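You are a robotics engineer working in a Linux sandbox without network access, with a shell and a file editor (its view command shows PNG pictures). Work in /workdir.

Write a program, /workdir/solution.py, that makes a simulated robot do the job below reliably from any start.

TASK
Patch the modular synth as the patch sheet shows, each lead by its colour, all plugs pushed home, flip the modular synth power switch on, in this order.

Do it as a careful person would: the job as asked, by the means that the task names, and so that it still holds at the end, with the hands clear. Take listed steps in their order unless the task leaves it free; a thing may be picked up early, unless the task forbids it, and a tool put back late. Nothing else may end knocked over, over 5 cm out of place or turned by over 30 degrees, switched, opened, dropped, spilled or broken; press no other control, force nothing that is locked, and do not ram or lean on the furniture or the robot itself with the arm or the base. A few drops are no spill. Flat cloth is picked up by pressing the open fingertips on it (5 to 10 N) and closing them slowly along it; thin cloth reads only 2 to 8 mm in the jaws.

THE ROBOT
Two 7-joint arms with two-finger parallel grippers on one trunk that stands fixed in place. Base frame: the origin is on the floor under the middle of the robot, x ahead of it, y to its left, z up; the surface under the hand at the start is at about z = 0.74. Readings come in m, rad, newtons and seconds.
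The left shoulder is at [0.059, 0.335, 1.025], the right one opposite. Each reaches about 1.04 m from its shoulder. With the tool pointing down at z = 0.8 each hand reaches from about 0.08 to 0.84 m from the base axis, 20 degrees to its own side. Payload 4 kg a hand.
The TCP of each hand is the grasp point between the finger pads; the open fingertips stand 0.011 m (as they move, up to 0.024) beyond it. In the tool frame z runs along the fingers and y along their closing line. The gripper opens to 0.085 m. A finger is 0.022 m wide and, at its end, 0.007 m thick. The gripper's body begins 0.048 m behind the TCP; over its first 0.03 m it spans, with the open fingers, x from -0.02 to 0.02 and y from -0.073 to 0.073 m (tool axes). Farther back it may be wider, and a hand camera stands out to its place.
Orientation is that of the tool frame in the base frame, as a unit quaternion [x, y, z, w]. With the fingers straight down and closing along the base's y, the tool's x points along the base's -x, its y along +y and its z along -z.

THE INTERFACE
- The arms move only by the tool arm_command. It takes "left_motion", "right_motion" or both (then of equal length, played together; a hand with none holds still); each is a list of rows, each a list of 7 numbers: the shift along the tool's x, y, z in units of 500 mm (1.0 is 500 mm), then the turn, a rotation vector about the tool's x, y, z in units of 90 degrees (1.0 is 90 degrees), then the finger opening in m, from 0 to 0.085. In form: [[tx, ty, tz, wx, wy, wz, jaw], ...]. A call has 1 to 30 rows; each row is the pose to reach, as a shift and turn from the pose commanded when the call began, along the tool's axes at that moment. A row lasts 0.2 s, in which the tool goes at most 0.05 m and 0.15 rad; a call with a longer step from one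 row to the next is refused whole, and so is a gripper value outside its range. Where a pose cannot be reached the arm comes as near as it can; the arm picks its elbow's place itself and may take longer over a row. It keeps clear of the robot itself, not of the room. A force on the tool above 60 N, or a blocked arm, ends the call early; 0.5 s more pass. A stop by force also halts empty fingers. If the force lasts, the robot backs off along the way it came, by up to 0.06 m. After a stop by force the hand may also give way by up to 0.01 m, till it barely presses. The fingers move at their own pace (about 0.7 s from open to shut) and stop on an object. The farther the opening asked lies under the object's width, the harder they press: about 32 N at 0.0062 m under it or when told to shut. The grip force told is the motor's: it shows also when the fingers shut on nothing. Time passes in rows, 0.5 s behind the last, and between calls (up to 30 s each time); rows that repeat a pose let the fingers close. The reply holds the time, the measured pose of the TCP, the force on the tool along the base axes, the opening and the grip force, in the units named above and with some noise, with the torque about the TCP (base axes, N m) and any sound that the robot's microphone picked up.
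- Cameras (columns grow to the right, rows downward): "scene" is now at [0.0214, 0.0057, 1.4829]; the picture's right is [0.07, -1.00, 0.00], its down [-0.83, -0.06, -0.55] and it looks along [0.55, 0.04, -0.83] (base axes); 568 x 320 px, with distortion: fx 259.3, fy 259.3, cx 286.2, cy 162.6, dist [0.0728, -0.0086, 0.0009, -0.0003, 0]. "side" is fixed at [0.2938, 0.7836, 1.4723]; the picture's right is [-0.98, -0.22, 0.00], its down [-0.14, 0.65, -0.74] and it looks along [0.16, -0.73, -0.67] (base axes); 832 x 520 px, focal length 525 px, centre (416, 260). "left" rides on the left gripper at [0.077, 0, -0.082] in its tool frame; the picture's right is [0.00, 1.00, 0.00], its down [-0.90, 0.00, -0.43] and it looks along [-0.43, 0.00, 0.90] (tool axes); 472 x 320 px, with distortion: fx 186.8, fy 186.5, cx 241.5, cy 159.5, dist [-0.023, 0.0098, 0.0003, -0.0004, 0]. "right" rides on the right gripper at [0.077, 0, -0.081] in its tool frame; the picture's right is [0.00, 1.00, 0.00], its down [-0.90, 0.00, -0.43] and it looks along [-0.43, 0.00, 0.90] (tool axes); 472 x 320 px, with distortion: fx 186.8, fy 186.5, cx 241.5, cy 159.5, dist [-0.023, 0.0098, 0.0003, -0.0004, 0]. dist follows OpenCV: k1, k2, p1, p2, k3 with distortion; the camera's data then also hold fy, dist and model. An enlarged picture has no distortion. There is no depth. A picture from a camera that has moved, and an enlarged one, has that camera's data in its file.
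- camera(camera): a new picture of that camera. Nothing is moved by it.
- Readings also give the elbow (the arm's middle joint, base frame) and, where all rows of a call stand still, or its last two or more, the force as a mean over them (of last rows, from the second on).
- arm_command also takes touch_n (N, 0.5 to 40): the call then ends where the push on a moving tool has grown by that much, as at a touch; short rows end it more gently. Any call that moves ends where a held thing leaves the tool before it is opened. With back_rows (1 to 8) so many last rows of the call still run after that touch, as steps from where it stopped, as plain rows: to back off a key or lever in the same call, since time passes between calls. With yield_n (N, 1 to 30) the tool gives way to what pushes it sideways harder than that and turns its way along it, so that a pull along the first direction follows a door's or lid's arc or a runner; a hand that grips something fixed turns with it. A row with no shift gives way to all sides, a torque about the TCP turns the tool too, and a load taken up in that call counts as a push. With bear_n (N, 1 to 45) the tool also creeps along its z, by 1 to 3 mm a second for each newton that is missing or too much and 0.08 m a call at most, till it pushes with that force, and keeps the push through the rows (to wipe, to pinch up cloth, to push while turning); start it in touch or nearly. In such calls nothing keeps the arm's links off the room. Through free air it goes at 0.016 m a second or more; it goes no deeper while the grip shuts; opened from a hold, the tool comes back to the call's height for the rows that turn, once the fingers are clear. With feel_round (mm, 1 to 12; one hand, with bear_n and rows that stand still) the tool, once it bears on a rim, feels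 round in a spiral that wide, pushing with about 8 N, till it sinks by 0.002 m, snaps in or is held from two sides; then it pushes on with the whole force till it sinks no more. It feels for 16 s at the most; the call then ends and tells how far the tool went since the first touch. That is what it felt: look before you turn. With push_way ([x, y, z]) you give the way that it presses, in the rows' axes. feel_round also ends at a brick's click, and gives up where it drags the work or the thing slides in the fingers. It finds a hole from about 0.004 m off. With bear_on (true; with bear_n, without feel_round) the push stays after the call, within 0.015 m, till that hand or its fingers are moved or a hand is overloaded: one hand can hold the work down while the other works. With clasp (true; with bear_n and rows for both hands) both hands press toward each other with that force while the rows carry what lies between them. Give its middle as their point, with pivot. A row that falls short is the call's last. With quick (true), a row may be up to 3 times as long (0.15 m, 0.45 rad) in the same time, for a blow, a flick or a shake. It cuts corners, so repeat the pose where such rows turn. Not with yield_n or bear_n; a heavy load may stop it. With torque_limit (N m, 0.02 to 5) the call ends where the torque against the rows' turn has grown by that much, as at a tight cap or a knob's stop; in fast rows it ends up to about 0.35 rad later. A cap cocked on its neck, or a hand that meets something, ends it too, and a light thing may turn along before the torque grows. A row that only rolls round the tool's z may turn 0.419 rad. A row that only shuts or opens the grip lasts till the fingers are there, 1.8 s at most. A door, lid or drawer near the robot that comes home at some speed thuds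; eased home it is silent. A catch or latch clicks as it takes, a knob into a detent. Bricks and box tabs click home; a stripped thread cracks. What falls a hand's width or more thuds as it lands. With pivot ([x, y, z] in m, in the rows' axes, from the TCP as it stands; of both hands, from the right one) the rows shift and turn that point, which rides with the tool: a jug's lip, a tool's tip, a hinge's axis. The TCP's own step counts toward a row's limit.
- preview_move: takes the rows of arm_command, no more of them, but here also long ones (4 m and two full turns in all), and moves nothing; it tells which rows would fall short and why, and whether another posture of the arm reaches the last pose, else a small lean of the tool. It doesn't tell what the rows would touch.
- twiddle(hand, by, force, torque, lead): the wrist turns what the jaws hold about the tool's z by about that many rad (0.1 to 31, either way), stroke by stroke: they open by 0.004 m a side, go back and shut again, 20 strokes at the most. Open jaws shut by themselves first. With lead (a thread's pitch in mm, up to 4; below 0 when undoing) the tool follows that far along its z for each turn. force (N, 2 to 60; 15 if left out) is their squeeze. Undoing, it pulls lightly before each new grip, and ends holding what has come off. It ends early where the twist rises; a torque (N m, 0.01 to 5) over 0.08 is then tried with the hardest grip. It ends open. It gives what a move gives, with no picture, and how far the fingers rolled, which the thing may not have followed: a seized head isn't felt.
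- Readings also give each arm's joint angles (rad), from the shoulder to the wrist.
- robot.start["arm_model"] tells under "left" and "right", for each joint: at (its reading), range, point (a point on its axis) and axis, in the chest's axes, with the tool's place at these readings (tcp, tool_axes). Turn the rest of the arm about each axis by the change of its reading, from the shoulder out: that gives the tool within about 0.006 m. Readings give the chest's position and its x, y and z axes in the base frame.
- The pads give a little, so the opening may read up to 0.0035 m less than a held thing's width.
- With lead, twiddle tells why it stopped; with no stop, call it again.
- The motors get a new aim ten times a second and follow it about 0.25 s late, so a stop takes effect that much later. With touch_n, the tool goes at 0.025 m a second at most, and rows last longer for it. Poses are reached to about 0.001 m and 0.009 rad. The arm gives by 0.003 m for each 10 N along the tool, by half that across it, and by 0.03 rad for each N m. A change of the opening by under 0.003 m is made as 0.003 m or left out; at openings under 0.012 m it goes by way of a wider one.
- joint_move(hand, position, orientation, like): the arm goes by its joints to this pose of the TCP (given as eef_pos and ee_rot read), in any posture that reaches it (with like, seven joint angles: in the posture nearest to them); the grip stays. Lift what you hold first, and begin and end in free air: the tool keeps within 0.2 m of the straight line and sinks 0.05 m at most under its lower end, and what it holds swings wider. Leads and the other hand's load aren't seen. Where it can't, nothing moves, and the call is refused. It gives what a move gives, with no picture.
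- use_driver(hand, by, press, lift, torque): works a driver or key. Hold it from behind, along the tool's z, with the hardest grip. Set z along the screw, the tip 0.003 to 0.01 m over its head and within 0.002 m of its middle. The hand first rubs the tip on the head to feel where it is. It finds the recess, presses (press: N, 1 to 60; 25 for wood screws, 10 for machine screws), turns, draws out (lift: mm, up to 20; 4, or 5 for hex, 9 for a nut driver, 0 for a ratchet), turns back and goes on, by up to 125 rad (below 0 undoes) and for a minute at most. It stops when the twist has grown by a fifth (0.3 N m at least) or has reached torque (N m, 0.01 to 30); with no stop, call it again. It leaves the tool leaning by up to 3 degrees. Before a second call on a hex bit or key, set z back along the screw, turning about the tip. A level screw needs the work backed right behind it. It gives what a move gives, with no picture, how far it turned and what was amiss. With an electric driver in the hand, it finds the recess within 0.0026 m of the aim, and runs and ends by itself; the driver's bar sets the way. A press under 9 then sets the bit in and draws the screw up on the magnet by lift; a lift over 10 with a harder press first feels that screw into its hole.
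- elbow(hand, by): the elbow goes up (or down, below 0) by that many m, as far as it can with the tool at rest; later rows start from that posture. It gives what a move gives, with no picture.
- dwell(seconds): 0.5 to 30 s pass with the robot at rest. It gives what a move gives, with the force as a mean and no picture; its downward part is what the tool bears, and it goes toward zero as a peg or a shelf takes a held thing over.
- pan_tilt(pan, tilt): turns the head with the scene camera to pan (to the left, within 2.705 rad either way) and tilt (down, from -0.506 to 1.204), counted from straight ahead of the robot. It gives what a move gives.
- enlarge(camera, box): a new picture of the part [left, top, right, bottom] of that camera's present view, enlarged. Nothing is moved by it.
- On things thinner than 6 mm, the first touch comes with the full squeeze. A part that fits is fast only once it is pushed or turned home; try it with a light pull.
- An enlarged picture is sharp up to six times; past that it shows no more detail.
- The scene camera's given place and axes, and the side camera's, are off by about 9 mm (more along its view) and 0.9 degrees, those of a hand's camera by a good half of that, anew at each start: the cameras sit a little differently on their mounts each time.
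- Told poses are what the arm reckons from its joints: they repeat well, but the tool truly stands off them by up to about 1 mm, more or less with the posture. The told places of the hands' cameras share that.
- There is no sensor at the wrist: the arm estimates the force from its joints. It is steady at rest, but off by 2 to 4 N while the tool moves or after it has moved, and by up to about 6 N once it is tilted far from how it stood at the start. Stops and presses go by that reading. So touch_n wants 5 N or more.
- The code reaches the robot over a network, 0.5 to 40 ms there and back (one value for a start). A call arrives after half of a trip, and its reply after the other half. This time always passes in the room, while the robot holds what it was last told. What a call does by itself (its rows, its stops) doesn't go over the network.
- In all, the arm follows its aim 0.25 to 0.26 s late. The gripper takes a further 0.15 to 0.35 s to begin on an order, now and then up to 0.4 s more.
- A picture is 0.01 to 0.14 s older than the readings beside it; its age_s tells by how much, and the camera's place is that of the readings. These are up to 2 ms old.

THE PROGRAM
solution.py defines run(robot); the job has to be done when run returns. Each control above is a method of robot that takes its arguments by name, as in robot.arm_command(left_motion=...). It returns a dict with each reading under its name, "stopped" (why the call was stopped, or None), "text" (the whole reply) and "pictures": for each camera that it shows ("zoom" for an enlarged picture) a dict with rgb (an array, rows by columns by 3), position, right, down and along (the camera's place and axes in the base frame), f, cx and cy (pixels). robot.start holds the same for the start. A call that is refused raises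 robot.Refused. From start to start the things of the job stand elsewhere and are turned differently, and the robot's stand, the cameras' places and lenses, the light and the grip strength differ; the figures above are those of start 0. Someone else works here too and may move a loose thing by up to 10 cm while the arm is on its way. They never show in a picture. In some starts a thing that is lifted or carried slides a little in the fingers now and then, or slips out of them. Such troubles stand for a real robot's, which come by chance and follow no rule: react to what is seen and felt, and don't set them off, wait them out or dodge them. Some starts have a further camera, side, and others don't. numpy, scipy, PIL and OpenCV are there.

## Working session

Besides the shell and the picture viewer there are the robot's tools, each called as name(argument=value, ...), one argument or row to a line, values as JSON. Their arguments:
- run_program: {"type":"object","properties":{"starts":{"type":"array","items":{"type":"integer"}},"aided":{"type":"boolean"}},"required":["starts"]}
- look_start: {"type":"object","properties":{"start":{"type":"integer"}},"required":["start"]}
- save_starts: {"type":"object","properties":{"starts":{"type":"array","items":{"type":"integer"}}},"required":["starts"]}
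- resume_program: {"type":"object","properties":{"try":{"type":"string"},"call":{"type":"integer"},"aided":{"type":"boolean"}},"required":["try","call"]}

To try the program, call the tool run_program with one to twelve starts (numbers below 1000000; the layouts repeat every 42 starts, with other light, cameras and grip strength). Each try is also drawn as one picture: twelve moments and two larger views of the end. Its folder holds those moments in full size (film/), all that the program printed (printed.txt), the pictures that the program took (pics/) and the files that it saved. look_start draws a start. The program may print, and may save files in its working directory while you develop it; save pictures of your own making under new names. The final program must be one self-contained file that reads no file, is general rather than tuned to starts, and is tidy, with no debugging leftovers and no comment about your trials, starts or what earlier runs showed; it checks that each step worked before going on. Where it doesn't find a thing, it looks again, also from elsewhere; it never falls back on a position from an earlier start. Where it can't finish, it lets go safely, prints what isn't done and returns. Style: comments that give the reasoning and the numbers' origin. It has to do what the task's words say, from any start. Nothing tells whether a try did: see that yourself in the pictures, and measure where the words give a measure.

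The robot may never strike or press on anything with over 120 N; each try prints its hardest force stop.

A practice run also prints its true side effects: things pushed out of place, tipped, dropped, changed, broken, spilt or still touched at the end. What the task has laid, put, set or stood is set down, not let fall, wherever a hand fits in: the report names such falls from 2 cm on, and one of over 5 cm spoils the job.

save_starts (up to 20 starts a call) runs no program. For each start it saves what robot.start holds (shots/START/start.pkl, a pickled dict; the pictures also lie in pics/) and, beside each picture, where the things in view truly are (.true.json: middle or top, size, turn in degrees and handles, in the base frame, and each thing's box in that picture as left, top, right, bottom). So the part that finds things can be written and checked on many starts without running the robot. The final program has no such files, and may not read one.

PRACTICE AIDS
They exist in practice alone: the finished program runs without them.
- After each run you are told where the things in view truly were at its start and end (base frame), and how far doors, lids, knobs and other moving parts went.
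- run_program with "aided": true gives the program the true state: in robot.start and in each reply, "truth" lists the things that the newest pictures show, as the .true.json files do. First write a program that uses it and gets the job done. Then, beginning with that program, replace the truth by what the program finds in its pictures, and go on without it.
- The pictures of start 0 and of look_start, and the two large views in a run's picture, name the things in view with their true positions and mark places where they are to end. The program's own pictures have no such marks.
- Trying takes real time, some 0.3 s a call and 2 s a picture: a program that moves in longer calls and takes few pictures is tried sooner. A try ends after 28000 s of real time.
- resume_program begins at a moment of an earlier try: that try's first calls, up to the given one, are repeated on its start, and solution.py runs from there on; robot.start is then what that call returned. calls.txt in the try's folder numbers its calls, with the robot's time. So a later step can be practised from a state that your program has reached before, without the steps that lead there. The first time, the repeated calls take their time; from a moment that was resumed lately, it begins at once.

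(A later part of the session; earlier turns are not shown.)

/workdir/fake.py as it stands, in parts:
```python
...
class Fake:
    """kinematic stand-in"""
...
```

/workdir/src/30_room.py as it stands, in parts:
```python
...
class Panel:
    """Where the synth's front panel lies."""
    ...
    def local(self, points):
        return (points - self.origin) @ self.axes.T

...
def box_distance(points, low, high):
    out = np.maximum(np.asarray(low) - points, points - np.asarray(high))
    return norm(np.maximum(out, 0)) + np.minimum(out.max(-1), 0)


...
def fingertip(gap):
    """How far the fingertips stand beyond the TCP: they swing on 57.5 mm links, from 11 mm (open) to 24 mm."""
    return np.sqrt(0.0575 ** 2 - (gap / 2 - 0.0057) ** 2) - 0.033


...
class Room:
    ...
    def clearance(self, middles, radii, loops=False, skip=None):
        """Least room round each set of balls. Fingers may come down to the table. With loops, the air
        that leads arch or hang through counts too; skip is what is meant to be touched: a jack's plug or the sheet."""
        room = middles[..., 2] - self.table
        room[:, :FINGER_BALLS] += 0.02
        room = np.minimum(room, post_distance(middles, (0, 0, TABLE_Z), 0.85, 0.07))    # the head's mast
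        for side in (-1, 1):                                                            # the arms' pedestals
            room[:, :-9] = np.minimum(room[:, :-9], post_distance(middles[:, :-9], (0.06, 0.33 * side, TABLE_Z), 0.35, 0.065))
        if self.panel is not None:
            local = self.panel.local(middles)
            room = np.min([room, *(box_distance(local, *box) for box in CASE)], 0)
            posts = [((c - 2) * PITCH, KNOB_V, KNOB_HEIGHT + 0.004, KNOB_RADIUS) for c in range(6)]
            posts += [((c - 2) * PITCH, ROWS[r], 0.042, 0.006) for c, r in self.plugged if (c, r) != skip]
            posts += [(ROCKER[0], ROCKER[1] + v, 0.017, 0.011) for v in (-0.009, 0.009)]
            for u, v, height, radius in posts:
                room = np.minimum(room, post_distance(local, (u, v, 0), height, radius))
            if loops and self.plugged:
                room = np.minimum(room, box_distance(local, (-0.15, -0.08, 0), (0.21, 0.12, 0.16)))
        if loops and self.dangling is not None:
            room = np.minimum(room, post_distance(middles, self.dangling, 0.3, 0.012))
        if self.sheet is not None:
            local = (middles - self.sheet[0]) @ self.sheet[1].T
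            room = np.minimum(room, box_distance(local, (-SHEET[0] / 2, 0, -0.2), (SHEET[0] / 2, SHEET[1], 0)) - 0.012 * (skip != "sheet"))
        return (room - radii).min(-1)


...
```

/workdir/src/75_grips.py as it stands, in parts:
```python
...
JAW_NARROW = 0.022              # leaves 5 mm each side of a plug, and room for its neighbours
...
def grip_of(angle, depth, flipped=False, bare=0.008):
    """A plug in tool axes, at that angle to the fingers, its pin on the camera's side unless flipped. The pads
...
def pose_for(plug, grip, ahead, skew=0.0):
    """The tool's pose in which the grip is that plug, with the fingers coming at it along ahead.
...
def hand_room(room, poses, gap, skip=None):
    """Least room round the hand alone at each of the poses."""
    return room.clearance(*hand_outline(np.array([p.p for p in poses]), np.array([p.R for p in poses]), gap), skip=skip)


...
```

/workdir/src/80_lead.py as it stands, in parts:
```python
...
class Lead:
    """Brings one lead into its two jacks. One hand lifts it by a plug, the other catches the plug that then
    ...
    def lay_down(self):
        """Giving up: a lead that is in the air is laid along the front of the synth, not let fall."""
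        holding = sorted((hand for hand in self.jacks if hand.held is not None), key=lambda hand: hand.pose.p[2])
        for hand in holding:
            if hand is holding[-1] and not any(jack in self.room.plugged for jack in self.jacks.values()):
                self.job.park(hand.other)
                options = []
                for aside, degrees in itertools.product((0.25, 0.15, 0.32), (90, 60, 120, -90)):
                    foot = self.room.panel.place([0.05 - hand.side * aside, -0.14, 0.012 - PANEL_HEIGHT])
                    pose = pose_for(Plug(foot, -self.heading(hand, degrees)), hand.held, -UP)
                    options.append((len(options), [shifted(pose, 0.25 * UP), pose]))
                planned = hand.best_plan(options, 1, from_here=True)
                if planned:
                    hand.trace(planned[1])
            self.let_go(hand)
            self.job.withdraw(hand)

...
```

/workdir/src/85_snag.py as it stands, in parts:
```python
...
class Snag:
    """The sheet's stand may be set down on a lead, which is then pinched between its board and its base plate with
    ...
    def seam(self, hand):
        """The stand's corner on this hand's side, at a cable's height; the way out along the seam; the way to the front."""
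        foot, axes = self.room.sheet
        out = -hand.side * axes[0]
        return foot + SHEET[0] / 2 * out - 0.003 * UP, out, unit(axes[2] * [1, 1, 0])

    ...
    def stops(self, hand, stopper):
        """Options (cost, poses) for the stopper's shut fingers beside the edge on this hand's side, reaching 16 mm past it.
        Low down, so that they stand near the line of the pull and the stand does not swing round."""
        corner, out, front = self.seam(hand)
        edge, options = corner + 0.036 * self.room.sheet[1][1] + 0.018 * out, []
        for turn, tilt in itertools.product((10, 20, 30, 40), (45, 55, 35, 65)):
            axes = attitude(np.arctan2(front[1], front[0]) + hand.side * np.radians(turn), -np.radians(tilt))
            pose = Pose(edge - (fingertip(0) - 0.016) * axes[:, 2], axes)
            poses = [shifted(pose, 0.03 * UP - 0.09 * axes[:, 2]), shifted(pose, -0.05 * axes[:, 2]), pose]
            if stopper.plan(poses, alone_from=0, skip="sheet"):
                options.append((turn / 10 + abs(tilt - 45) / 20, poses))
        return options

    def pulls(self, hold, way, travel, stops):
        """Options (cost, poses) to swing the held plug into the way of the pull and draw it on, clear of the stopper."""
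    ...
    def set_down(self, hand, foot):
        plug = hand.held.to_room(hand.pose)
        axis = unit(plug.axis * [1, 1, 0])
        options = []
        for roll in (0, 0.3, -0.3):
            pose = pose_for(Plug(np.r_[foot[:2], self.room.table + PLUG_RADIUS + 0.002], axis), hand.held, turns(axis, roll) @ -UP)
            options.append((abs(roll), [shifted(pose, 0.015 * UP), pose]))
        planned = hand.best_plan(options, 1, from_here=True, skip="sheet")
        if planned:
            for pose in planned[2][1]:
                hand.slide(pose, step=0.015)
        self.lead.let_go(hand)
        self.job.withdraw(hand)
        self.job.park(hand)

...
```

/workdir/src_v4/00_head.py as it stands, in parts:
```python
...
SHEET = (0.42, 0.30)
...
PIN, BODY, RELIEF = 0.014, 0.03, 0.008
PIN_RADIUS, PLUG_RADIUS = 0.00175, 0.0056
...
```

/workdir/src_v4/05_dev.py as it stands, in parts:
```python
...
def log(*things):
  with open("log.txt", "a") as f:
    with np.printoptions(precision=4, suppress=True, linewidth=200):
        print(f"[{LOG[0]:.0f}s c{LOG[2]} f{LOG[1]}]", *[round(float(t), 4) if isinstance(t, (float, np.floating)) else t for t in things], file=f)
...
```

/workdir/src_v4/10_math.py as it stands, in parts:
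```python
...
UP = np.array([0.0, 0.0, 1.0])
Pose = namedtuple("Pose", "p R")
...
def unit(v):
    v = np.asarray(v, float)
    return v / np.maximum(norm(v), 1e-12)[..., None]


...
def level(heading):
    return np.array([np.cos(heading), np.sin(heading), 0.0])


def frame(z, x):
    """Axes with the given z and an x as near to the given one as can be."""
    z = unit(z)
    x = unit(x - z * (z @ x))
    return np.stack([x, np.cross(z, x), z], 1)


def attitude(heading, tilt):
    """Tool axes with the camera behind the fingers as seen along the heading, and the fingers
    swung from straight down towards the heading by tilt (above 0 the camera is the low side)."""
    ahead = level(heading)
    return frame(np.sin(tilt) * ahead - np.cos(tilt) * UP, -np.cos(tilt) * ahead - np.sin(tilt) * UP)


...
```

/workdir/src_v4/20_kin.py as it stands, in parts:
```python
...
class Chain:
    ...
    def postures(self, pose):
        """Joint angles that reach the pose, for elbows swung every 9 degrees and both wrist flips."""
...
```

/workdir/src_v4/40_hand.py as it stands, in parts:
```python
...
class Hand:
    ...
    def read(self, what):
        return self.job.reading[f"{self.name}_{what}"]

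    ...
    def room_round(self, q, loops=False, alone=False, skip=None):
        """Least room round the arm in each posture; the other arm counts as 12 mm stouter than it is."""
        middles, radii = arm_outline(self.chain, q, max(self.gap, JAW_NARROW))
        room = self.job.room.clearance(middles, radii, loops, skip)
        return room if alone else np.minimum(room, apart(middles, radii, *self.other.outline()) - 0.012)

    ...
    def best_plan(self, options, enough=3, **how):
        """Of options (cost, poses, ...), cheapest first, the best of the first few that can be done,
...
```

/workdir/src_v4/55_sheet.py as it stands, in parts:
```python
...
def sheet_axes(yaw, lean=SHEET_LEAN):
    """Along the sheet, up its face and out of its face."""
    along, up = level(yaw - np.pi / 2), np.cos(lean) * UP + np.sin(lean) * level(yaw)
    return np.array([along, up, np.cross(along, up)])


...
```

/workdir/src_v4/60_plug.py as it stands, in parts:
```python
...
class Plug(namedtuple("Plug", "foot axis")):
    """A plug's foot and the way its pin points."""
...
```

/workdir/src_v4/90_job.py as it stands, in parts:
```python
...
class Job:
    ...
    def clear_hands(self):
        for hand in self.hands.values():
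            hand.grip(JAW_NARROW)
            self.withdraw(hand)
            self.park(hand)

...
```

```bash
cd /workdir && cat src/90_job.py build.sh resume.sh t46.py fake.py t13.py dev.py
```

```text
# ---------------------------------------------------------------- the job

def patching_order(patch):
    """Leads whose jacks lie behind those of others come first, as the hands come from the front."""
    left, order = dict(patch), []

    def shuts_in(colour):
        behind = sum(c == column and r < row for column, row in left[colour] for jacks in left.values() for c, r in jacks)
        return behind, sum(row for _, row in left[colour])

    while left:
        order.append(min(left, key=shuts_in))
        del left[order[-1]]
    return order


class Job:
    def __init__(self, robot):
        self.robot, self.reading, self.room = robot, robot.start, Room()
        self.hands = {name: Hand(self, name) for name in ("left", "right")}
        left, right = self.hands.values()
        left.other, right.other = right, left
        self.survey = Survey(self)
        self.random = np.random.default_rng(0)
        self.patch = {}
        self.troubles = 0       # with the present lead
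        self.last_trouble = None
        self.heard = Counter()
        self.pulled = 0         # pops that are accounted for
        self.home = set()       # jacks whose plugs are right in
        self.powered = False

    def call(self, control, **arguments):
        try:
            reply = getattr(self.robot, control)(**arguments)
        except self.robot.Refused as refusal:
            raise Trouble(f"{control} was refused ({refusal})")
        self.reading = {**self.reading, **reply}
        sounds = reply["text"].partition("heard")[2].split("\n")[0]
        self.heard.update(sound for sound in ("snap", "pop", "click") if sound in sounds)
        LOG[0] = self.reading["time_s"]  #DEV
        if sounds: log("HEARD", sounds)  #DEV
        if reply["stopped"] and "touch" not in str(arguments) and "feel" not in str(arguments): log("STOPPED", reply["stopped"])  #DEV
        return reply

    def attempt(self, step, *arguments):
        try:
            step(*arguments)
            return True
        except Trouble as trouble:
            log("TROUBLE", trouble)
            self.last_trouble = trouble
            return False

    def ranked(self, options):
        """Options (cost, ...), cheapest first. After troubles the costs are shaken up, so as to try other ways."""
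        return sorted(((cost + self.random.uniform(0, max(0, self.troubles - 1)), *rest) for cost, *rest in options),
                      key=lambda option: option[0])

    def park(self, hand):
        """Beside the synth and out of the head camera's way, turned as it will be to catch a plug."""
        x, y = (0.42, 0.0) if self.room.panel is None else self.room.panel.place([0.04, -0.08, 0])[:2]
        place = np.array([np.clip(x, 0.36, 0.45), 0.6 * y + 0.33 * hand.side, 1.12])
        if norm(hand.pose.p - place) > 0.03:
            hand.fly_to([Pose(place, attitude(-hand.side * np.radians(degrees), np.radians(20))) for degrees in (80, 55, 20)])

    def withdraw(self, hand):
        """Up and back, out from between the leads."""
        rise = self.room.table + 0.27 - hand.pose.p[2]
        if rise > 0.01:
            planned = hand.best_plan([(k, [shifted(hand.pose, share * rise * (UP - back * hand.pose.R[:, 2] * [1, 1, 0]))])
                                      for k, (share, back) in enumerate(itertools.product((1, 0.6), (0.4, 0, 1, -0.4)))], 1, from_here=True)
            if planned:
                hand.trace(planned[1])
            else:
                hand.nudge(0.05 * UP)

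    def collect_hands(self):
        """After a trouble: empty hands open and come away, and the synth is looked for anew."""
        for hand in self.hands.values():
            if hand.gap < EMPTY:
                hand.held = None
        for hand in self.hands.values():
            if hand.held is None:
                hand.grip(max(hand.jaw, JAW_NARROW))
                if hand.pose.p[2] < self.room.table + 0.3:
                    hand.nudge(-0.04 * hand.aim.R[:, 2])
                    self.withdraw(hand)
        if self.patch:
            self.survey.follow_synth()

    def clear_hands(self):
        for hand in self.hands.values():
            hand.grip(JAW_NARROW)
            self.withdraw(hand)
            self.park(hand)

    def prepare(self):
        self.clear_hands()
        self.survey.find_synth()
        self.survey.calibrate()
        self.patch = self.survey.read_patch()

    def inspect(self):
        """A plug that is pulled from its spring pops. Where that was heard and not meant, or a plug is seen to stand
        well proud, those that are not seen to be home are struck off, to be pressed in or plugged anew."""
        self.clear_hands()
        self.survey.follow_synth()
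        popped, self.pulled = self.heard["pop"] > self.pulled, self.heard["pop"]
        for column in (0, 3):
            views = self.eyes.zooms(lattice(self.room.panel.jack((column + 1, 1)) + 0.02 * UP, (0.05, 0.08, 0.03), 0.01))
            for jack in [jack for jack in self.home if column <= jack[0] < column + 3]:
                heights = Sight(self, self.room.plugged[jack]).standing(views, jack)
                # One view's height may be 3 mm off.
                if (not heights or np.median(heights) > 0.0025) if popped else (len(heights) > 1 and min(heights) > 0.004):
                    log("STRUCK", jack, heights)
                    self.home.remove(jack)

    def switch_on(self):
        """Press the rocker's far end, marked ON, with the edge of the shut fingertips. It stands 13 mm over the panel
        and clicks down to 7 mm; no switch takes over 40 N."""
        hand, panel = self.hands["right"], self.room.panel
        spot, options = panel.place([ROCKER[0], ROCKER[1] + 0.01, 0.03]), []
        for degrees, tilt in itertools.product((90, 70, 110, 50, 30, 0), (20, 30, 10)):
            axes = attitude(panel.yaw + np.radians(degrees), np.radians(tilt))
            pose = Pose(spot - axes @ [PAD - 0.001, 0, fingertip(0)], axes)
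            options.append((abs(degrees - 90) / 20 + abs(tilt - 20) / 20, [shifted(pose, 0.15 * UP - 0.03 * axes[:, 2] * [1, 1, 0]), pose]))
        planned = hand.best_plan(options)
        if not planned:
            raise Trouble("the power switch cannot be reached")
        hand.fly(planned[1][0])
        hand.grip(0)
        hand.trace(planned[1])
        hand.nudge(-0.013 * UP, touch_n=6)
        hand.drive(-UP, hand.pose.p[2] - planned[2][1][1].p[2] + 0.026, 45, "click")
        hand.slide(planned[2][1][1])
        self.withdraw(hand)
        self.park(hand)
        if not self.survey.lamp_lit():
            raise Trouble("the power lamp is not lit")
        self.powered = True

    def unpatched(self):
        return [colour for colour in patching_order(self.patch)[:N_LEADS] if not self.home.issuperset(self.patch[colour])]

    def work(self):
        if not restore(self):  #DEV
          if not any(self.attempt(self.prepare) for _ in range(3)):
            return
        for _ in range(3):
            for colour in self.unpatched():
                log("=====", colour)
                Lead(self, colour, self.patch[colour]).patch()
                if self.heard["pop"] > self.pulled:
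                    break       # mend that before more leads shut it in
            self.attempt(self.inspect)
            if not self.unpatched():
                break
        # The power comes last, so it stays off while the patch is not whole.
        for self.troubles in range(4):
            if self.unpatched() or self.attempt(self.switch_on):
                break
            self.attempt(self.collect_hands)


def run(robot):
    robot = Counted(robot)  #DEV
    job = Job(robot)
    job.work()
    job.attempt(job.clear_hands)
    if not job.powered:
        leads = ", ".join(job.unpatched() if job.patch else ["all"]) or "none"
        print(f"Not done: the power is not seen to be on; leads still to be patched: {leads}. Last trouble: {job.last_trouble}.")
    job.eyes.look("scene")  #DEV
    job.eyes.zooms(job.room.panel.place(lattice(np.array([0.04, 0, 0.03]), (0.2, 0.1, 0.06), 0.02)))  #DEV
    log("END", job.powered, job.heard)  #DEV
#!/bin/sh
# build.sh [extra files]: concatenates src/ (and extras) into solution.py
cd /workdir && cat src/[0-9]*.py "$@" > solution.py && python -m py_compile solution.py
#!/bin/sh
# resume.sh RUN CALL [extra.py]: builds solution.py with the state last saved at or before that call
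cd /workdir; f=$(ls runs/$1/state*.pkl | awk -F'state' -v c=$2 'substr($2,1,4)+0<=c' | tail -1); c=$2; shift; shift
./build.sh "$@"; python -c "import zlib,base64,pickle;s=pickle.load(open('$f','rb'));s['call']=$c;print('STATE = '+repr(base64.b64encode(zlib.compress(pickle.dumps(s)))))" >> solution.py; echo $f
from fake import *
import re
D={3:(.032,(.037,.04),20,.23),8:(.015,(.15,.085),28,.1),19:(.042,(.165,.115),35,.05),23:(.086,(.105,.075),12,.08),38:(.047,(.035,.022),10,.22)}
for s,(d,(a,b),ang,tail) in D.items():
    l=[l for l in open(f'runs/024_start{s}/log.txt')]
    N=lambda t:[float(x) for x in re.findall(r'-?\d+\.\d*(?:e[-+]?\d+)?',t)]
    c=N([x for x in l if 'corner' in x][0]); corner=np.array(c[:3]); along=np.array(c[3:6]); p=N([x for x in l if 'calibrated' in x][0])
    F=Fake(s); j=Job(F); j.room.panel=Panel(p[:3],p[3]); yaw=np.arctan2(along[0],-along[1])
    foot=corner+.2085*along+.009*level(yaw); foot[2]=j.room.table+.005; j.room.sheet=(foot,sheet_axes(yaw))
    j.clear_hands()
    S=Snag(j); h=S.hand=j.hands['left']; corner,out,front=S.seam(h); S.crossing=corner-d*out; S.lead=Lead(j,'pink',[(4,2),(5,0)])
    axis=np.cos(np.radians(ang))*out-np.sin(np.radians(ang))*front
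    plug=Plug(corner+a*out-b*front+.0036*UP+BODY*axis,axis); t=time.time()
    S.lead.sight.look_again=lambda hand,plug:plug
    print('==',s,plug.foot)
    try:
        S.draw(h,plug,h,unit(out-.04*front),CABLE+BODY-norm(plug.at(-BODY)-S.crossing))
        S.set_down(h,corner+max(a+.03,.14)*out+.02*front)
    except Trouble as e: print('TROUBLE',e)
    print(time.time()-t)
from dev import *
class Fake:
    """kinematic stand-in"""
    class Refused(Exception): pass
    def __init__(s,n):
        s.start=pickle.load(open(f'/workdir/shots/{n}/start.pkl','rb')); s.r=dict(s.start); s.C=chains(n); s.t=0; s.n=0
    def set(s,h,q):
        p,R=(a[0] for a in s.C[h].forward(q[None])[:2]); s.t+=.5+3*abs(q-s.r[h+'_joint angles']).max(); s.n+=1
        s.r=dict(s.r); s.r.update({h+'_joint angles':q,h+'_eef_pos':p,h+'_ee_rot':Rotation.from_matrix(R).as_quat(),'time_s':s.t,'stopped':None,'text':''}); return s.r
    def joint_move(s,hand,position,orientation,like): return s.set(hand,np.array(like))
    def arm_command(s,left_motion=None,right_motion=None,**k):
        h='left' if left_motion else 'right'; rows=left_motion or right_motion; c=s.C[h]; q=np.array(s.r[h+'_joint angles'],float)
        p,R=(a[0] for a in c.forward(q[None])[:2]); short=False
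        for row in rows:
            g=Pose(p+R@np.array(row[:3])*.5,R@rotation(np.array(row[3:6])*np.pi/2))
            for _ in range(6):
                pp,rot,pts,ax=(a[0] for a in c.forward(q[None])); miss=np.r_[g.p-pp,turn_of(g.R@rot.T)]
                J=np.c_[np.cross(ax,pp-pts),ax]; q=np.clip(q+J@np.linalg.solve(J.T@J+1e-4*np.eye(6),miss),c.low,c.high)
        if norm(miss)>.003: print('   short',h,miss,q)
        s.set(h,q); s.r[h+'_finger_gap']=max(rows[-1][6],.0112); return s.r
    def dwell(s,seconds): return s.r
from fake import *
import io,contextlib,dev
PATCH=dict(green=[(1,0),(3,0)],blue=[(1,1),(2,0)],purple=[(3,1),(4,0)],red=[(2,2),(4,1)],pink=[(4,2),(5,0)],orange=[(3,2),(5,1)],yellow=[(0,2),(1,2)])
def layout(n):
    F=Fake(n); j=Job(F); v=j.eyes.lenses['scene']; P=j.room.panel=find_panel(v); j.room.sheet=find_sheet(v,j.room); j.plugs={}
    T={}
    for f in glob.glob(f'shots/{n}/pics/*.true.json'):
        for t in json.load(open(f))['things']:
            if t['name'].endswith(' plug'): T.setdefault(t['name'].split()[0],set()).add(tuple(t['centre']))
    for c in PATCH:
        pts=np.array(sorted(T.get(c,[])))
        if len(pts)!=2: pts=P.place({'pink':[[-.38,.19,0],[-.03,.16,0]],'orange':[[.02,.17,0],[.37,.15,0]],'purple':[[-.38,.15,0],[-.03,.19,0]],'yellow':[[-.44,-.15,0],[-.1,-.15,0]],'green':[[-.42,-.11,0],[-.08,-.12,0]]}.get(c,[[0,-.13,0],[.35,-.13,0]]))
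        pts[:,2]=j.room.table+PLUG_RADIUS; a=unit(pts[0]-pts[1]); j.plugs[c]=[Plug(pts[0]+.008*a,a),Plug(pts[1]-.008*a,-a)]
    return F,j
def _fl(s):
    for h in s.job.hands.values(): s.job.park(h)
    return [(0,p) for p in s.job.plugs[s.colour]]
Sight.find_loose=_fl
Survey.follow_synth=lambda s:None
Sight.look_again=lambda s,h,p:p
Sight.dangling=lambda s,cameras,near,half,step:Plug(near-.015*UP,-UP)
Sight.settled=lambda s,c,p:p
Sight.check_grip=lambda s,h:None
class L(Lead):
    def insert(s,hand):
        hand.nudge(-.026*UP); s.room.plugged[s.jacks[hand]]=s.colour; s.job.home.add(s.jacks[hand]); s.let_go(hand)
Eyes.zoom=lambda *a:None
dev.checkpoint=lambda *a:None
for n in map(int,sys.argv[2:]):
    F,j=layout(n); t0=time.time(); out=io.StringIO(); res=[]
    with contextlib.redirect_stdout(out):
        for h in j.hands.values(): j.park(h)
        for c in patching_order(PATCH):
            print('=====',c)
            L(j,c,PATCH[c]).patch()
            if not j.home.issuperset(PATCH[c]):
                res.append(f'{c}: {j.last_trouble}')
                for h in j.hands.values():
                    h.held=None; j.room.plugged.update({k:c for k in PATCH[c]})
                    F.set(h.name,np.array(F.start[h.name+'_joint angles'])); j.reading=F.r; h.aim=h.pose
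    txt=out.getvalue()
    if sys.argv[1]=='v': print('\n'.join(l[:170] for l in txt.split('\n') if not any(k in l for k in('gap','touch','dangles'))))
    print(n,j.room.panel.origin[:2].round(2),'sim',round(F.t),'calls',F.n,'cpu',round(time.time()-t0),'short',txt.count('short'),'swap',txt.count('let dangle'),'nowatch',txt.count('] None'),'skew',txt.count('skew')-txt.count('skew 0 '),'pinned',txt.count('pinned True'),'tr',{l.split('TROUBLE')[1] for l in txt.split('\n') if 'TROUBLE' in l} or '',res or '',flush=True)
import glob,json,pickle,sys,os,time
for _f in sorted(glob.glob('/workdir/src/[0-9]*.py')): exec(compile(open(_f).read(),_f,'exec'))
from cam import lp
np.set_printoptions(precision=4,suppress=True,linewidth=150)
def pics(run): return sorted(glob.glob(f'/workdir/runs/{run}/pics/*.png'))
def load(run):
    """all views of a run as (name, View); zooms get the camera of the nearest wide view"""
    out=[];last={}
    for f in pics(run):
        n=os.path.basename(f)[:-4]; cam=n.split('_')[1]; p=lp(f)
        if cam=='zoom':
            cam=p.get('camera') or min(last,key=lambda c:np.linalg.norm(np.array(last[c])-p['position']))
        else: last[cam]=p['position']
        out.append((n,View(p,cam,np.zeros(6))))
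    return out
def draw(view,pts,col=(0,255,0),img=None,sc=1,r=1):
    img=cv2.resize(view.rgb[...,::-1],None,fx=sc,fy=sc,interpolation=cv2.INTER_CUBIC) if img is None else img
    for p in np.reshape(view.project(pts),(-1,2)):
        if np.all(np.abs(p)<5000): cv2.circle(img,tuple(np.round(((p+.5)*sc-.5)*16).astype(int).tolist()),r*16,col,-1,cv2.LINE_AA,4)
    return img
def tile(ims,cols,out):
    H=max(i.shape[0] for i in ims);W=max(i.shape[1] for i in ims); rows=(len(ims)+cols-1)//cols
    o=np.zeros((rows*H,cols*W,3),np.uint8)
    for k,i in enumerate(ims): o[k//cols*H:k//cols*H+i.shape[0],k%cols*W:k%cols*W+i.shape[1]]=i
    cv2.imwrite(out,o)
def chains(s=0):
    st=pickle.load(open(f'/workdir/shots/{s}/start.pkl','rb'))
    return {n:Chain(st['arm_model'][n],np.array(st['chest position']),np.array(st['chest axes'])) for n in('left','right')}
def state(run,call=9999):
    f=[f for f in sorted(glob.glob(f'/workdir/runs/{run}/state*.pkl')) if int(os.path.basename(f)[5:9])<=call][-1]
    return pickle.load(open(f,'rb'))
def calls_of(run):
    """call number -> picture file, for camera/enlarge calls"""
    C=[l.split() for l in open(f'/workdir/runs/{run}/calls.txt') if l.split() and l.split()[0].isdigit()]
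    C=[int(c[0]) for c in C if c[3] in('camera','enlarge')]
    F=[f for f in pics(run) if not os.path.basename(f).startswith('000_')]
    F.sort(key=lambda f:int(os.path.basename(f).split('_')[0]))
    return dict(zip(C,F)) if len(C)==len(F) else print('mismatch',len(C),len(F))
def vat(run,call,cam):
    st=state(run,call); return View(lp(calls_of(run)[call]),cam,st['mounts'][cam],st['whites'][cam])
def withmask(v,c): return np.hstack([v.rgb[...,::-1],cv2.cvtColor((v.masks[c]*255).astype(np.uint8),cv2.COLOR_GRAY2BGR)])
log=lambda *a: (lambda o: None)(print(f"[{LOG[0]:.0f}s c0 f0]",*[round(float(t),4) if isinstance(t,(float,np.floating)) else t for t in a]))

import functools
calls_of=functools.lru_cache(None)(calls_of)
CAM={'s':'scene','l':'left','r':'right'}
def vv(run,spec):
    return vat(run,int(spec[:-1]),CAM[spec[-1]])
```

```bash
cd /workdir && export OMP_NUM_THREADS=1 && cat > t47.py <<'EOF'
from fake import *
import re
D={3:(.032,(.037,.04),20,.23),8:(.015,(.15,.085),28,.1),19:(.042,(.165,.115),35,.05),23:(.086,(.105,.075),12,.08),38:(.047,(.035,.022),10,.22)}
for s,(d,(a,b),ang,tail) in D.items():
    l=[l for l in open(f'runs/024_start{s}/log.txt')]
    N=lambda t:[float(x) for x in re.findall(r'-?\d+\.\d*(?:e[-+]?\d+)?',t)]
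    c=N([x for x in l if 'corner' in x][0]); corner=np.array(c[:3]); along=np.array(c[3:6]); p=N([x for x in l if 'calibrated' in x][0])
    F=Fake(s); j=Job(F); j.room.panel=Panel(p[:3],p[3]); yaw=np.arctan2(along[0],-along[1])
    foot=corner+.2085*along+.009*level(yaw); foot[2]=j.room.table+.005; j.room.sheet=(foot,sheet_axes(yaw))
    j.clear_hands()
    S=Snag(j); h=S.hand=j.hands['left']; corner,out,front=S.seam(h); S.crossing=corner-d*out; S.lead=Lead(j,'pink',[(4,2),(5,0)])
    print('==',s,corner,out,front,j.room.panel.local(corner))
    stopper=h.other
    edge = corner + 0.036 * j.room.sheet[1][1] + 0.018 * out
    for turn,tilt in itertools.product((10,20,30,40),(45,55,35,65)):
        for sg in (1,-1):
            axes = attitude(np.arctan2(front[1], front[0]) + sg* np.radians(turn), -np.radians(tilt))
            pose = Pose(edge - (fingertip(0) - 0.016) * axes[:, 2], axes)
            q=stopper.chain.postures(pose)
            if tilt in(45,55) and turn in (20,40):print(turn,tilt,sg,axes[:,2],len(q),hand_room(j.room,[pose],0,'sheet'),hand_room(j.room,[pose],JAW_NARROW,'sheet'), stopper.room_round(q,alone=True,skip='sheet').max() if len(q) else None)
EOF
python t47.py; cat x10.py | head -80
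```

```text
== 3 [0.8176 0.2127 0.742 ] [ 0.1375  0.9905 -0.    ] [-0.9905  0.1375  0.    ] [-0.2444  0.3193 -0.06  ]
20 45 1 [ 0.6914  0.1482 -0.7071] 0 [0.0027] [-0.0076] None
20 45 -1 [ 0.6249 -0.3309 -0.7071] 0 [0.0013] [-0.0091] None
20 55 1 [ 0.801   0.1717 -0.5736] 74 [0.0028] [-0.0075] -0.007528896595674039
20 55 -1 [ 0.7239 -0.3833 -0.5736] 0 [0.0011] [-0.0092] None
40 45 1 [ 0.599   0.3757 -0.7071] 0 [-0.0012] [-0.009] None
40 45 -1 [ 0.474  -0.5247 -0.7071] 0 [-0.0003] [-0.0064] None
40 55 1 [ 0.6939  0.4353 -0.5736] 79 [-0.0017] [-0.0089] -0.008881481529886943
40 55 -1 [ 0.5491 -0.6078 -0.5736] 0 [-0.0006] [-0.0059] None
== 8 [0.7244 0.1056 0.7413] [-0.2107  0.9775 -0.    ] [-0.9775 -0.2107  0.    ] [-0.1507  0.2035 -0.06  ]
20 45 1 [ 0.5986  0.3764 -0.7071] 71 [0.0027] [-0.0076] -0.007598084385274006
20 45 -1 [ 0.7005 -0.0964 -0.7071] 74 [0.0013] [-0.0091] -0.009067744959755313
20 55 1 [ 0.6934  0.4361 -0.5736] 66 [0.0028] [-0.0075] -0.007528896595697159
20 55 -1 [ 0.8115 -0.1117 -0.5736] 77 [-0.0018] [-0.0092] -0.00923143330746664
40 45 1 [ 0.4337  0.5585 -0.7071] 68 [-0.0012] [-0.009] -0.00900983340828739
40 45 -1 [ 0.6253 -0.3302 -0.7071] 0 [-0.0003] [-0.0064] None
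40 55 1 [ 0.5025  0.6469 -0.5736] 64 [-0.0017] [-0.0089] -0.008881481564369966
40 55 -1 [ 0.7244 -0.3825 -0.5736] 0 [-0.0006] [-0.0059] None
== 19 [ 0.6585 -0.0073  0.7409] [-0.1545  0.988  -0.    ] [-0.988  -0.1545  0.    ] [-0.0265  0.2608 -0.06  ]
20 45 1 [ 0.6191  0.3416 -0.7071] 69 [0.0027] [-0.0076] -0.007598084641490165
20 45 -1 [ 0.6938 -0.1363 -0.7071] 76 [0.0013] [-0.0091] -0.009067744959735384
20 55 1 [ 0.7172  0.3957 -0.5736] 68 [0.0028] [-0.0075] -0.007528896595693634
20 55 -1 [ 0.8038 -0.1579 -0.5736] 78 [0.0011] [-0.0092] -0.009231433307200769
40 45 1 [ 0.4649  0.5328 -0.7071] 74 [-0.0012] [-0.009] -0.009009833407265343
40 45 -1 [ 0.6054 -0.3654 -0.7071] 78 [-0.0003] [-0.0064] -0.006377679073356616
40 55 1 [ 0.5386  0.6172 -0.5736] 72 [-0.0017] [-0.0089] -0.008881481567378778
40 55 -1 [ 0.7013 -0.4233 -0.5736] 78 [-0.0006] [-0.0059] -0.005867640799429458
== 23 [0.733  0.1806 0.741 ] [-0.091   0.9959 -0.    ] [-0.9959 -0.091   0.    ] [-0.1454  0.213  -0.06  ]
20 45 1 [ 0.6397  0.3013 -0.7071] 76 [0.0027] [-0.0076] -0.007598084641497548
20 45 -1 [ 0.6837 -0.1804 -0.7071] 0 [0.0013] [-0.0091] None
20 55 1 [ 0.7411  0.349  -0.5736] 78 [0.0028] [-0.0075] -0.00752889659569963
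20 55 -1 [ 0.7921 -0.209  -0.5736] 0 [0.0011] [-0.0092] None
40 45 1 [ 0.4981  0.5019 -0.7071] 72 [-0.0012] [-0.009] -0.009009833407654004
40 45 -1 [ 0.5808 -0.4033 -0.7071] 0 [-0.0003] [-0.0064] None
40 55 1 [ 0.577   0.5815 -0.5736] 68 [-0.0017] [-0.0089] -0.008881481564164682
40 55 -1 [ 0.6728 -0.4673 -0.5736] 0 [-0.0006] [-0.0059] None
== 38 [0.7066 0.3147 0.7432] [-0.0745  0.9972 -0.    ] [-0.9972 -0.0745  0.    ] [-0.1915  0.2372 -0.06  ]
20 45 1 [ 0.6446  0.2907 -0.7071] 74 [0.0027] [-0.0076] -0.007598084648417041
20 45 -1 [ 0.6806 -0.1917 -0.7071] 0 [0.0013] [-0.0091] None
20 55 1 [ 0.7467  0.3367 -0.5736] 76 [0.0028] [-0.0075] -0.007528896595700795
20 55 -1 [ 0.7885 -0.222  -0.5736] 0 [0.0011] [-0.0092] None
40 45 1 [ 0.5063  0.4936 -0.7071] 75 [-0.0012] [-0.009] -0.009009833387089734
40 45 -1 [ 0.574  -0.4129 -0.7071] 0 [-0.0003] [-0.0064] None
40 55 1 [ 0.5865  0.5718 -0.5736] 80 [-0.0017] [-0.0089] -0.008881481491303567
40 55 -1 [ 0.665  -0.4783 -0.5736] 0 [-0.0006] [-0.0059] None
def run(robot):
    robot = Counted(robot); job = Job(robot); restore(job)
    job.eyes.look("scene")
    h, r = job.hands["left"], job.hands["right"]; h.aim=h.pose; r.aim=r.pose
    foot, axes = job.room.sheet; corner = foot - SHEET[0]/2*axes[0]; front=unit(axes[2]*[1,1,0]); at=r.pose
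    for k in range(12):
        h.slide(shifted(h.aim,-.012*axes[0]),step=.004,rest=2); log("pull",k,h.pose.p,h.force,h.gap,r.force,(r.pose.p-at.p)*1e3)
        if k%2: job.eyes.look("right")
        if h.gap<.005 or norm(h.force)>45: break
    job.eyes.look("right"); job.eyes.look("scene")
```

```bash
cd /workdir && export OMP_NUM_THREADS=1 && python - <<'EOF'
import re
s=open('src/30_room.py').read()
s=s.replace("""            room = np.minimum(room, box_distance(local, (-SHEET[0] / 2, 0, -0.2), (SHEET[0] / 2, SHEET[1], 0)) - 0.012 * (skip != "sheet"))
""","""            stand = box_distance(local, (-SHEET[0] / 2, 0, -0.2), (SHEET[0] / 2, SHEET[1], 0))
            room = np.minimum(room, stand + (0.012 if skip == "sheet" else -0.012))
""")
open('src/30_room.py','w').write(s)
s=open('src/85_snag.py').read()
s=s.replace("itertools.product((10, 20, 30, 40), (45, 55, 35, 65))","itertools.product((10, 20, 30), (45, 55, 35, 65))")
s=s.replace("""planned = hand.best_plan(options, 1, from_here=True, skip="sheet")""","""planned = hand.best_plan(options, 1, from_here=True)""")
open('src/85_snag.py','w').write(s)
EOF
sed -i 's/^from fake import \*/from fake import *\nimport dev\ndev.checkpoint=lambda *a:None/' t46.py; python t46.py
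```

```text
== 3 [0.8764 0.2704 0.7456]
TROUBLE the lead under the stand cannot be reached
0.2519092559814453
== 8 [0.7841 0.299  0.7449]
[23s c0 f0] draw 1.3567 Plug(foot=array([0.0163, 0.    , 0.0321]), axis=array([0.9063, 0.    , 0.4226])) [-0. -0. -1.] 0 0.022 [0.6963 0.2705 0.7776] [-0.0725  0.4164 -0.9063]
[32s c0 f0] touch [-0.     0.    -0.005] False [0. 0. 0.]
[33s c0 f0] gap 0.0112 0.1
[35s c0 f0] stop 2.7225 [ 0.5986  0.3764 -0.7071]
[46s c0 f0] pull 1 0.0 0.0112 [0. 0. 0.] [-0. -0. -0.]
[46s c0 f0] pull 2 0.0 0.0112 [0. 0. 0.] [-0. -0. -0.]
[47s c0 f0] pull 3 0.0 0.0112 [0. 0. 0.] [-0. -0. -0.]
[47s c0 f0] pull 4 0.0 0.0112 [0. 0. 0.] [-0. -0. -0.]
[48s c0 f0] pull 5 0.0 0.0112 [0. 0. 0.] [-0. -0. -0.]
1.5032193660736084
== 19 [0.7598 0.2004 0.7445]
[23s c0 f0] draw 1.1451 Plug(foot=array([0.0163, 0.    , 0.0321]), axis=array([0.9063, 0.    , 0.4226])) [-0. -0. -1.] 0 0.022 [0.6381 0.1831 0.7772] [-0.0486  0.4198 -0.9063]
[32s c0 f0] touch [-0.     0.    -0.005] False [0. 0. 0.]
[33s c0 f0] gap 0.0112 0.1
[36s c0 f0] stop 1.5299 [ 0.669   0.2289 -0.7071]
[44s c0 f0] pull 1 0.0 0.0112 [0. 0. 0.] [ 0. -0. -0.]
[45s c0 f0] pull 2 0.0 0.0112 [0. 0. 0.] [ 0. -0. -0.]
[46s c0 f0] pull 3 0.0 0.0112 [0. 0. 0.] [ 0. -0. -0.]
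[46s c0 f0] pull 4 0.0 0.0112 [0. 0. 0.] [ 0. -0. -0.]
[47s c0 f0] pull 5 0.0 0.0112 [0. 0. 0.] [ 0. -0. -0.]
1.727437973022461
== 23 [0.8017 0.3218 0.7446]
[23s c0 f0] draw 7.3797 Plug(foot=array([0.0163, 0.    , 0.0169]), axis=array([ 0.9063,  0.    , -0.4226])) [-0. -0. -1.] -0.3 0.0286 [0.7295 0.3173 0.7773] [ 0.0216 -0.4221 -0.9063]
[37s c0 f0] touch [-0.    -0.    -0.005] False [0. 0. 0.]
[38s c0 f0] gap 0.0112 0.0
[40s c0 f0] stop 1.9796 [ 0.6823  0.1856 -0.7071]
[51s c0 f0] pull 1 0.0 0.0112 [0. 0. 0.] [-0. -0. -0.]
[51s c0 f0] pull 2 0.0 0.0112 [0. 0. 0.] [-0. -0. -0.]
[52s c0 f0] pull 3 0.0 0.0112 [0. 0. 0.] [-0. -0. -0.]
[52s c0 f0] pull 4 0.0 0.0112 [0. 0. 0.] [-0. -0. -0.]
[53s c0 f0] pull 5 0.0 0.0112 [0. 0. 0.] [-0. -0. -0.]
1.3706071376800537
== 38 [0.7289 0.3811 0.7468]
TROUBLE the lead under the stand cannot be reached
0.5495574474334717
```

```bash
cd /workdir && export OMP_NUM_THREADS=1 && cat > t47.py <<'EOF'
from fake import *
import re
D={3:(.032,(.037,.04),20,.23),38:(.047,(.035,.022),10,.22)}
for s,(d,(a,b),ang,tail) in D.items():
    l=[l for l in open(f'runs/024_start{s}/log.txt')]
    N=lambda t:[float(x) for x in re.findall(r'-?\d+\.\d*(?:e[-+]?\d+)?',t)]
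    c=N([x for x in l if 'corner' in x][0]); corner=np.array(c[:3]); along=np.array(c[3:6]); p=N([x for x in l if 'calibrated' in x][0])
    F=Fake(s); j=Job(F); j.room.panel=Panel(p[:3],p[3]); yaw=np.arctan2(along[0],-along[1])
    foot=corner+.2085*along+.009*level(yaw); foot[2]=j.room.table+.005; j.room.sheet=(foot,sheet_axes(yaw))
    j.clear_hands()
    S=Snag(j); h=S.hand=j.hands['left']; corner,out,front=S.seam(h); S.crossing=corner-d*out; S.lead=Lead(j,'pink',[(4,2),(5,0)])
    axis=np.cos(np.radians(ang))*out-np.sin(np.radians(ang))*front
    plug=Plug(corner+a*out-b*front+.0036*UP+BODY*axis,axis)
    stops=S.stops(h,h.other); print('==',s,plug,len(stops))
    way=unit(out-.04*front)
    for deg,fl in PICK_GRIPS+((115,False),(115,True),(140,False),(140,True)):
        for roll in (0,.3,.6):
          for skew in (0,-.3,.3):
            grip=grip_of(np.radians(deg),PLUG_RADIUS-.001,fl); ahead=-np.cos(roll)*UP-np.sin(roll)*front; ahead=frame(plug.axis,ahead)[:,0]
            pose=pose_for(plug,grip,ahead,skew)
            if len(h.chain.postures(pose)) and (s==3 or not skew and not roll):
                P=S.pulls(Hold(h,plug,grip,ahead,0,0),way,.25,stops)
                print(deg,fl,roll,skew,pose.R[:,2],len(h.chain.postures(pose)),hand_room(j.room,[pose],JAW_NARROW),hand_room(j.room,[pose],JAW_NARROW,'sheet'),len(P),[len(h.chain.postures(p[1][0])) for p in P])
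EOF
python t47.py
```

```text
== 3 Plug(foot=array([0.8764, 0.2704, 0.7456]), axis=array([ 0.468 ,  0.8837, -0.    ])) 4
40 False 0 0.3 [ 0.5425  0.5408 -0.6428] 60 [-0.0392] [-0.0152] 0 []
40 False 0.3 0 [ 0.5171  0.593  -0.6172] 62 [-0.0358] [-0.0118] 0 []
40 False 0.3 0.3 [ 0.6932  0.4611 -0.5541] 62 [-0.0239] [0.0001] 0 []
40 False 0.6 0 [ 0.6657  0.5143 -0.5407] 62 [-0.0202] [0.0038] 0 []
40 False 0.6 -0.3 [ 0.4814  0.5732 -0.6631] 62 [-0.0232] [0.0008] 0 []
40 False 0.6 0.3 [ 0.818   0.395  -0.4183] 59 [-0.0169] [0.0002] 0 []
65 False 0 0.3 [ 0.2993  0.2984 -0.9063] 58 [-0.0363] [-0.0123] 0 []
65 False 0.3 0 [ 0.4213  0.2551 -0.8703] 56 [-0.0242] [-0.0002] 0 []
65 False 0.3 -0.3 [ 0.3065  0.2945 -0.9051] 56 [-0.0155] [0.0085] 0 []
65 False 0.3 0.3 [ 0.5185  0.1823 -0.8354] 66 [-0.0208] [0.0032] 0 []
65 False 0.6 0 [ 0.6309  0.1441 -0.7624] 70 [-0.0026] [0.0123] 0 []
65 False 0.6 -0.3 [ 0.5292  0.1766 -0.8299] 68 [0.0018] [0.0142] 0 []
65 False 0.6 0.3 [ 0.7149  0.0783 -0.6948] 63 [-0.0038] [0.0101] 0 []
90 False 0.3 0 [ 0.2467 -0.1306 -0.9603] 40 [0.0131] [0.0161] 0 []
90 False 0.3 -0.3 [ 0.2467 -0.1306 -0.9603] 40 [0.0159] [0.0159] 0 []
90 False 0.3 0.3 [ 0.2467 -0.1306 -0.9603] 40 [-0.0014] [0.0161] 0 []
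90 False 0.6 0 [ 0.4779 -0.2531 -0.8412] 72 [0.0111] [0.0111] 0 []
90 False 0.6 -0.3 [ 0.4779 -0.2531 -0.8412] 72 [0.0107] [0.0107] 0 []
90 False 0.6 0.3 [ 0.4779 -0.2531 -0.8412] 57 [0.011] [0.011] 0 []
90 True 0.3 0 [ 0.2467 -0.1306 -0.9603] 40 [0.0131] [0.0161] 0 []
90 True 0.3 -0.3 [ 0.2467 -0.1306 -0.9603] 40 [0.0159] [0.0159] 0 []
90 True 0.3 0.3 [ 0.2467 -0.1306 -0.9603] 40 [-0.0014] [0.0161] 0 []
90 True 0.6 0 [ 0.4779 -0.2531 -0.8412] 72 [0.0111] [0.0111] 0 []
90 True 0.6 -0.3 [ 0.4779 -0.2531 -0.8412] 72 [0.0107] [0.0107] 0 []
90 True 0.6 0.3 [ 0.4779 -0.2531 -0.8412] 56 [0.011] [0.011] 0 []
65 True 0 0.3 [ 0.2993  0.2984 -0.9063] 58 [-0.0363] [-0.0123] 0 []
65 True 0.3 0 [ 0.4213  0.2551 -0.8703] 56 [-0.0242] [-0.0002] 0 []
65 True 0.3 -0.3 [ 0.3065  0.2945 -0.9051] 56 [-0.0155] [0.0085] 0 []
65 True 0.3 0.3 [ 0.5185  0.1823 -0.8354] 66 [-0.0208] [0.0032] 0 []
65 True 0.6 0 [ 0.6309  0.1441 -0.7624] 70 [-0.0026] [0.0123] 0 []
65 True 0.6 -0.3 [ 0.5292  0.1766 -0.8299] 68 [0.0018] [0.0142] 0 []
65 True 0.6 0.3 [ 0.7149  0.0783 -0.6948] 63 [-0.0038] [0.0101] 0 []
115 False 0.6 -0.3 [ 0.337  -0.6353 -0.6948] 58 [0.0095] [0.0095] 4 [70, 60, 0, 60]
115 True 0.6 -0.3 [ 0.337  -0.6353 -0.6948] 58 [0.0095] [0.0095] 4 [70, 60, 0, 60]
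== 38 Plug(foot=array([0.7289, 0.3811, 0.7468]), axis=array([ 0.0998,  0.995 , -0.    ])) 6
40 False 0 0 [ 0.0764  0.7622 -0.6428] 56 [-0.0488] [-0.0248] 0 []
65 False 0 0 [ 0.0422  0.4205 -0.9063] 68 [-0.0276] [-0.0036] 0 []
90 False 0 0 [ 0.  0. -1.] 71 [0.0063] [0.0212] 0 []
90 True 0 0 [ 0.  0. -1.] 71 [0.0063] [0.0212] 0 []
65 True 0 0 [ 0.0422  0.4205 -0.9063] 68 [-0.0276] [-0.0036] 0 []
115 False 0 0 [-0.0422 -0.4205 -0.9063] 58 [0.0235] [0.0235] 0 []
115 True 0 0 [-0.0422 -0.4205 -0.9063] 58 [0.0235] [0.0235] 0 []
```

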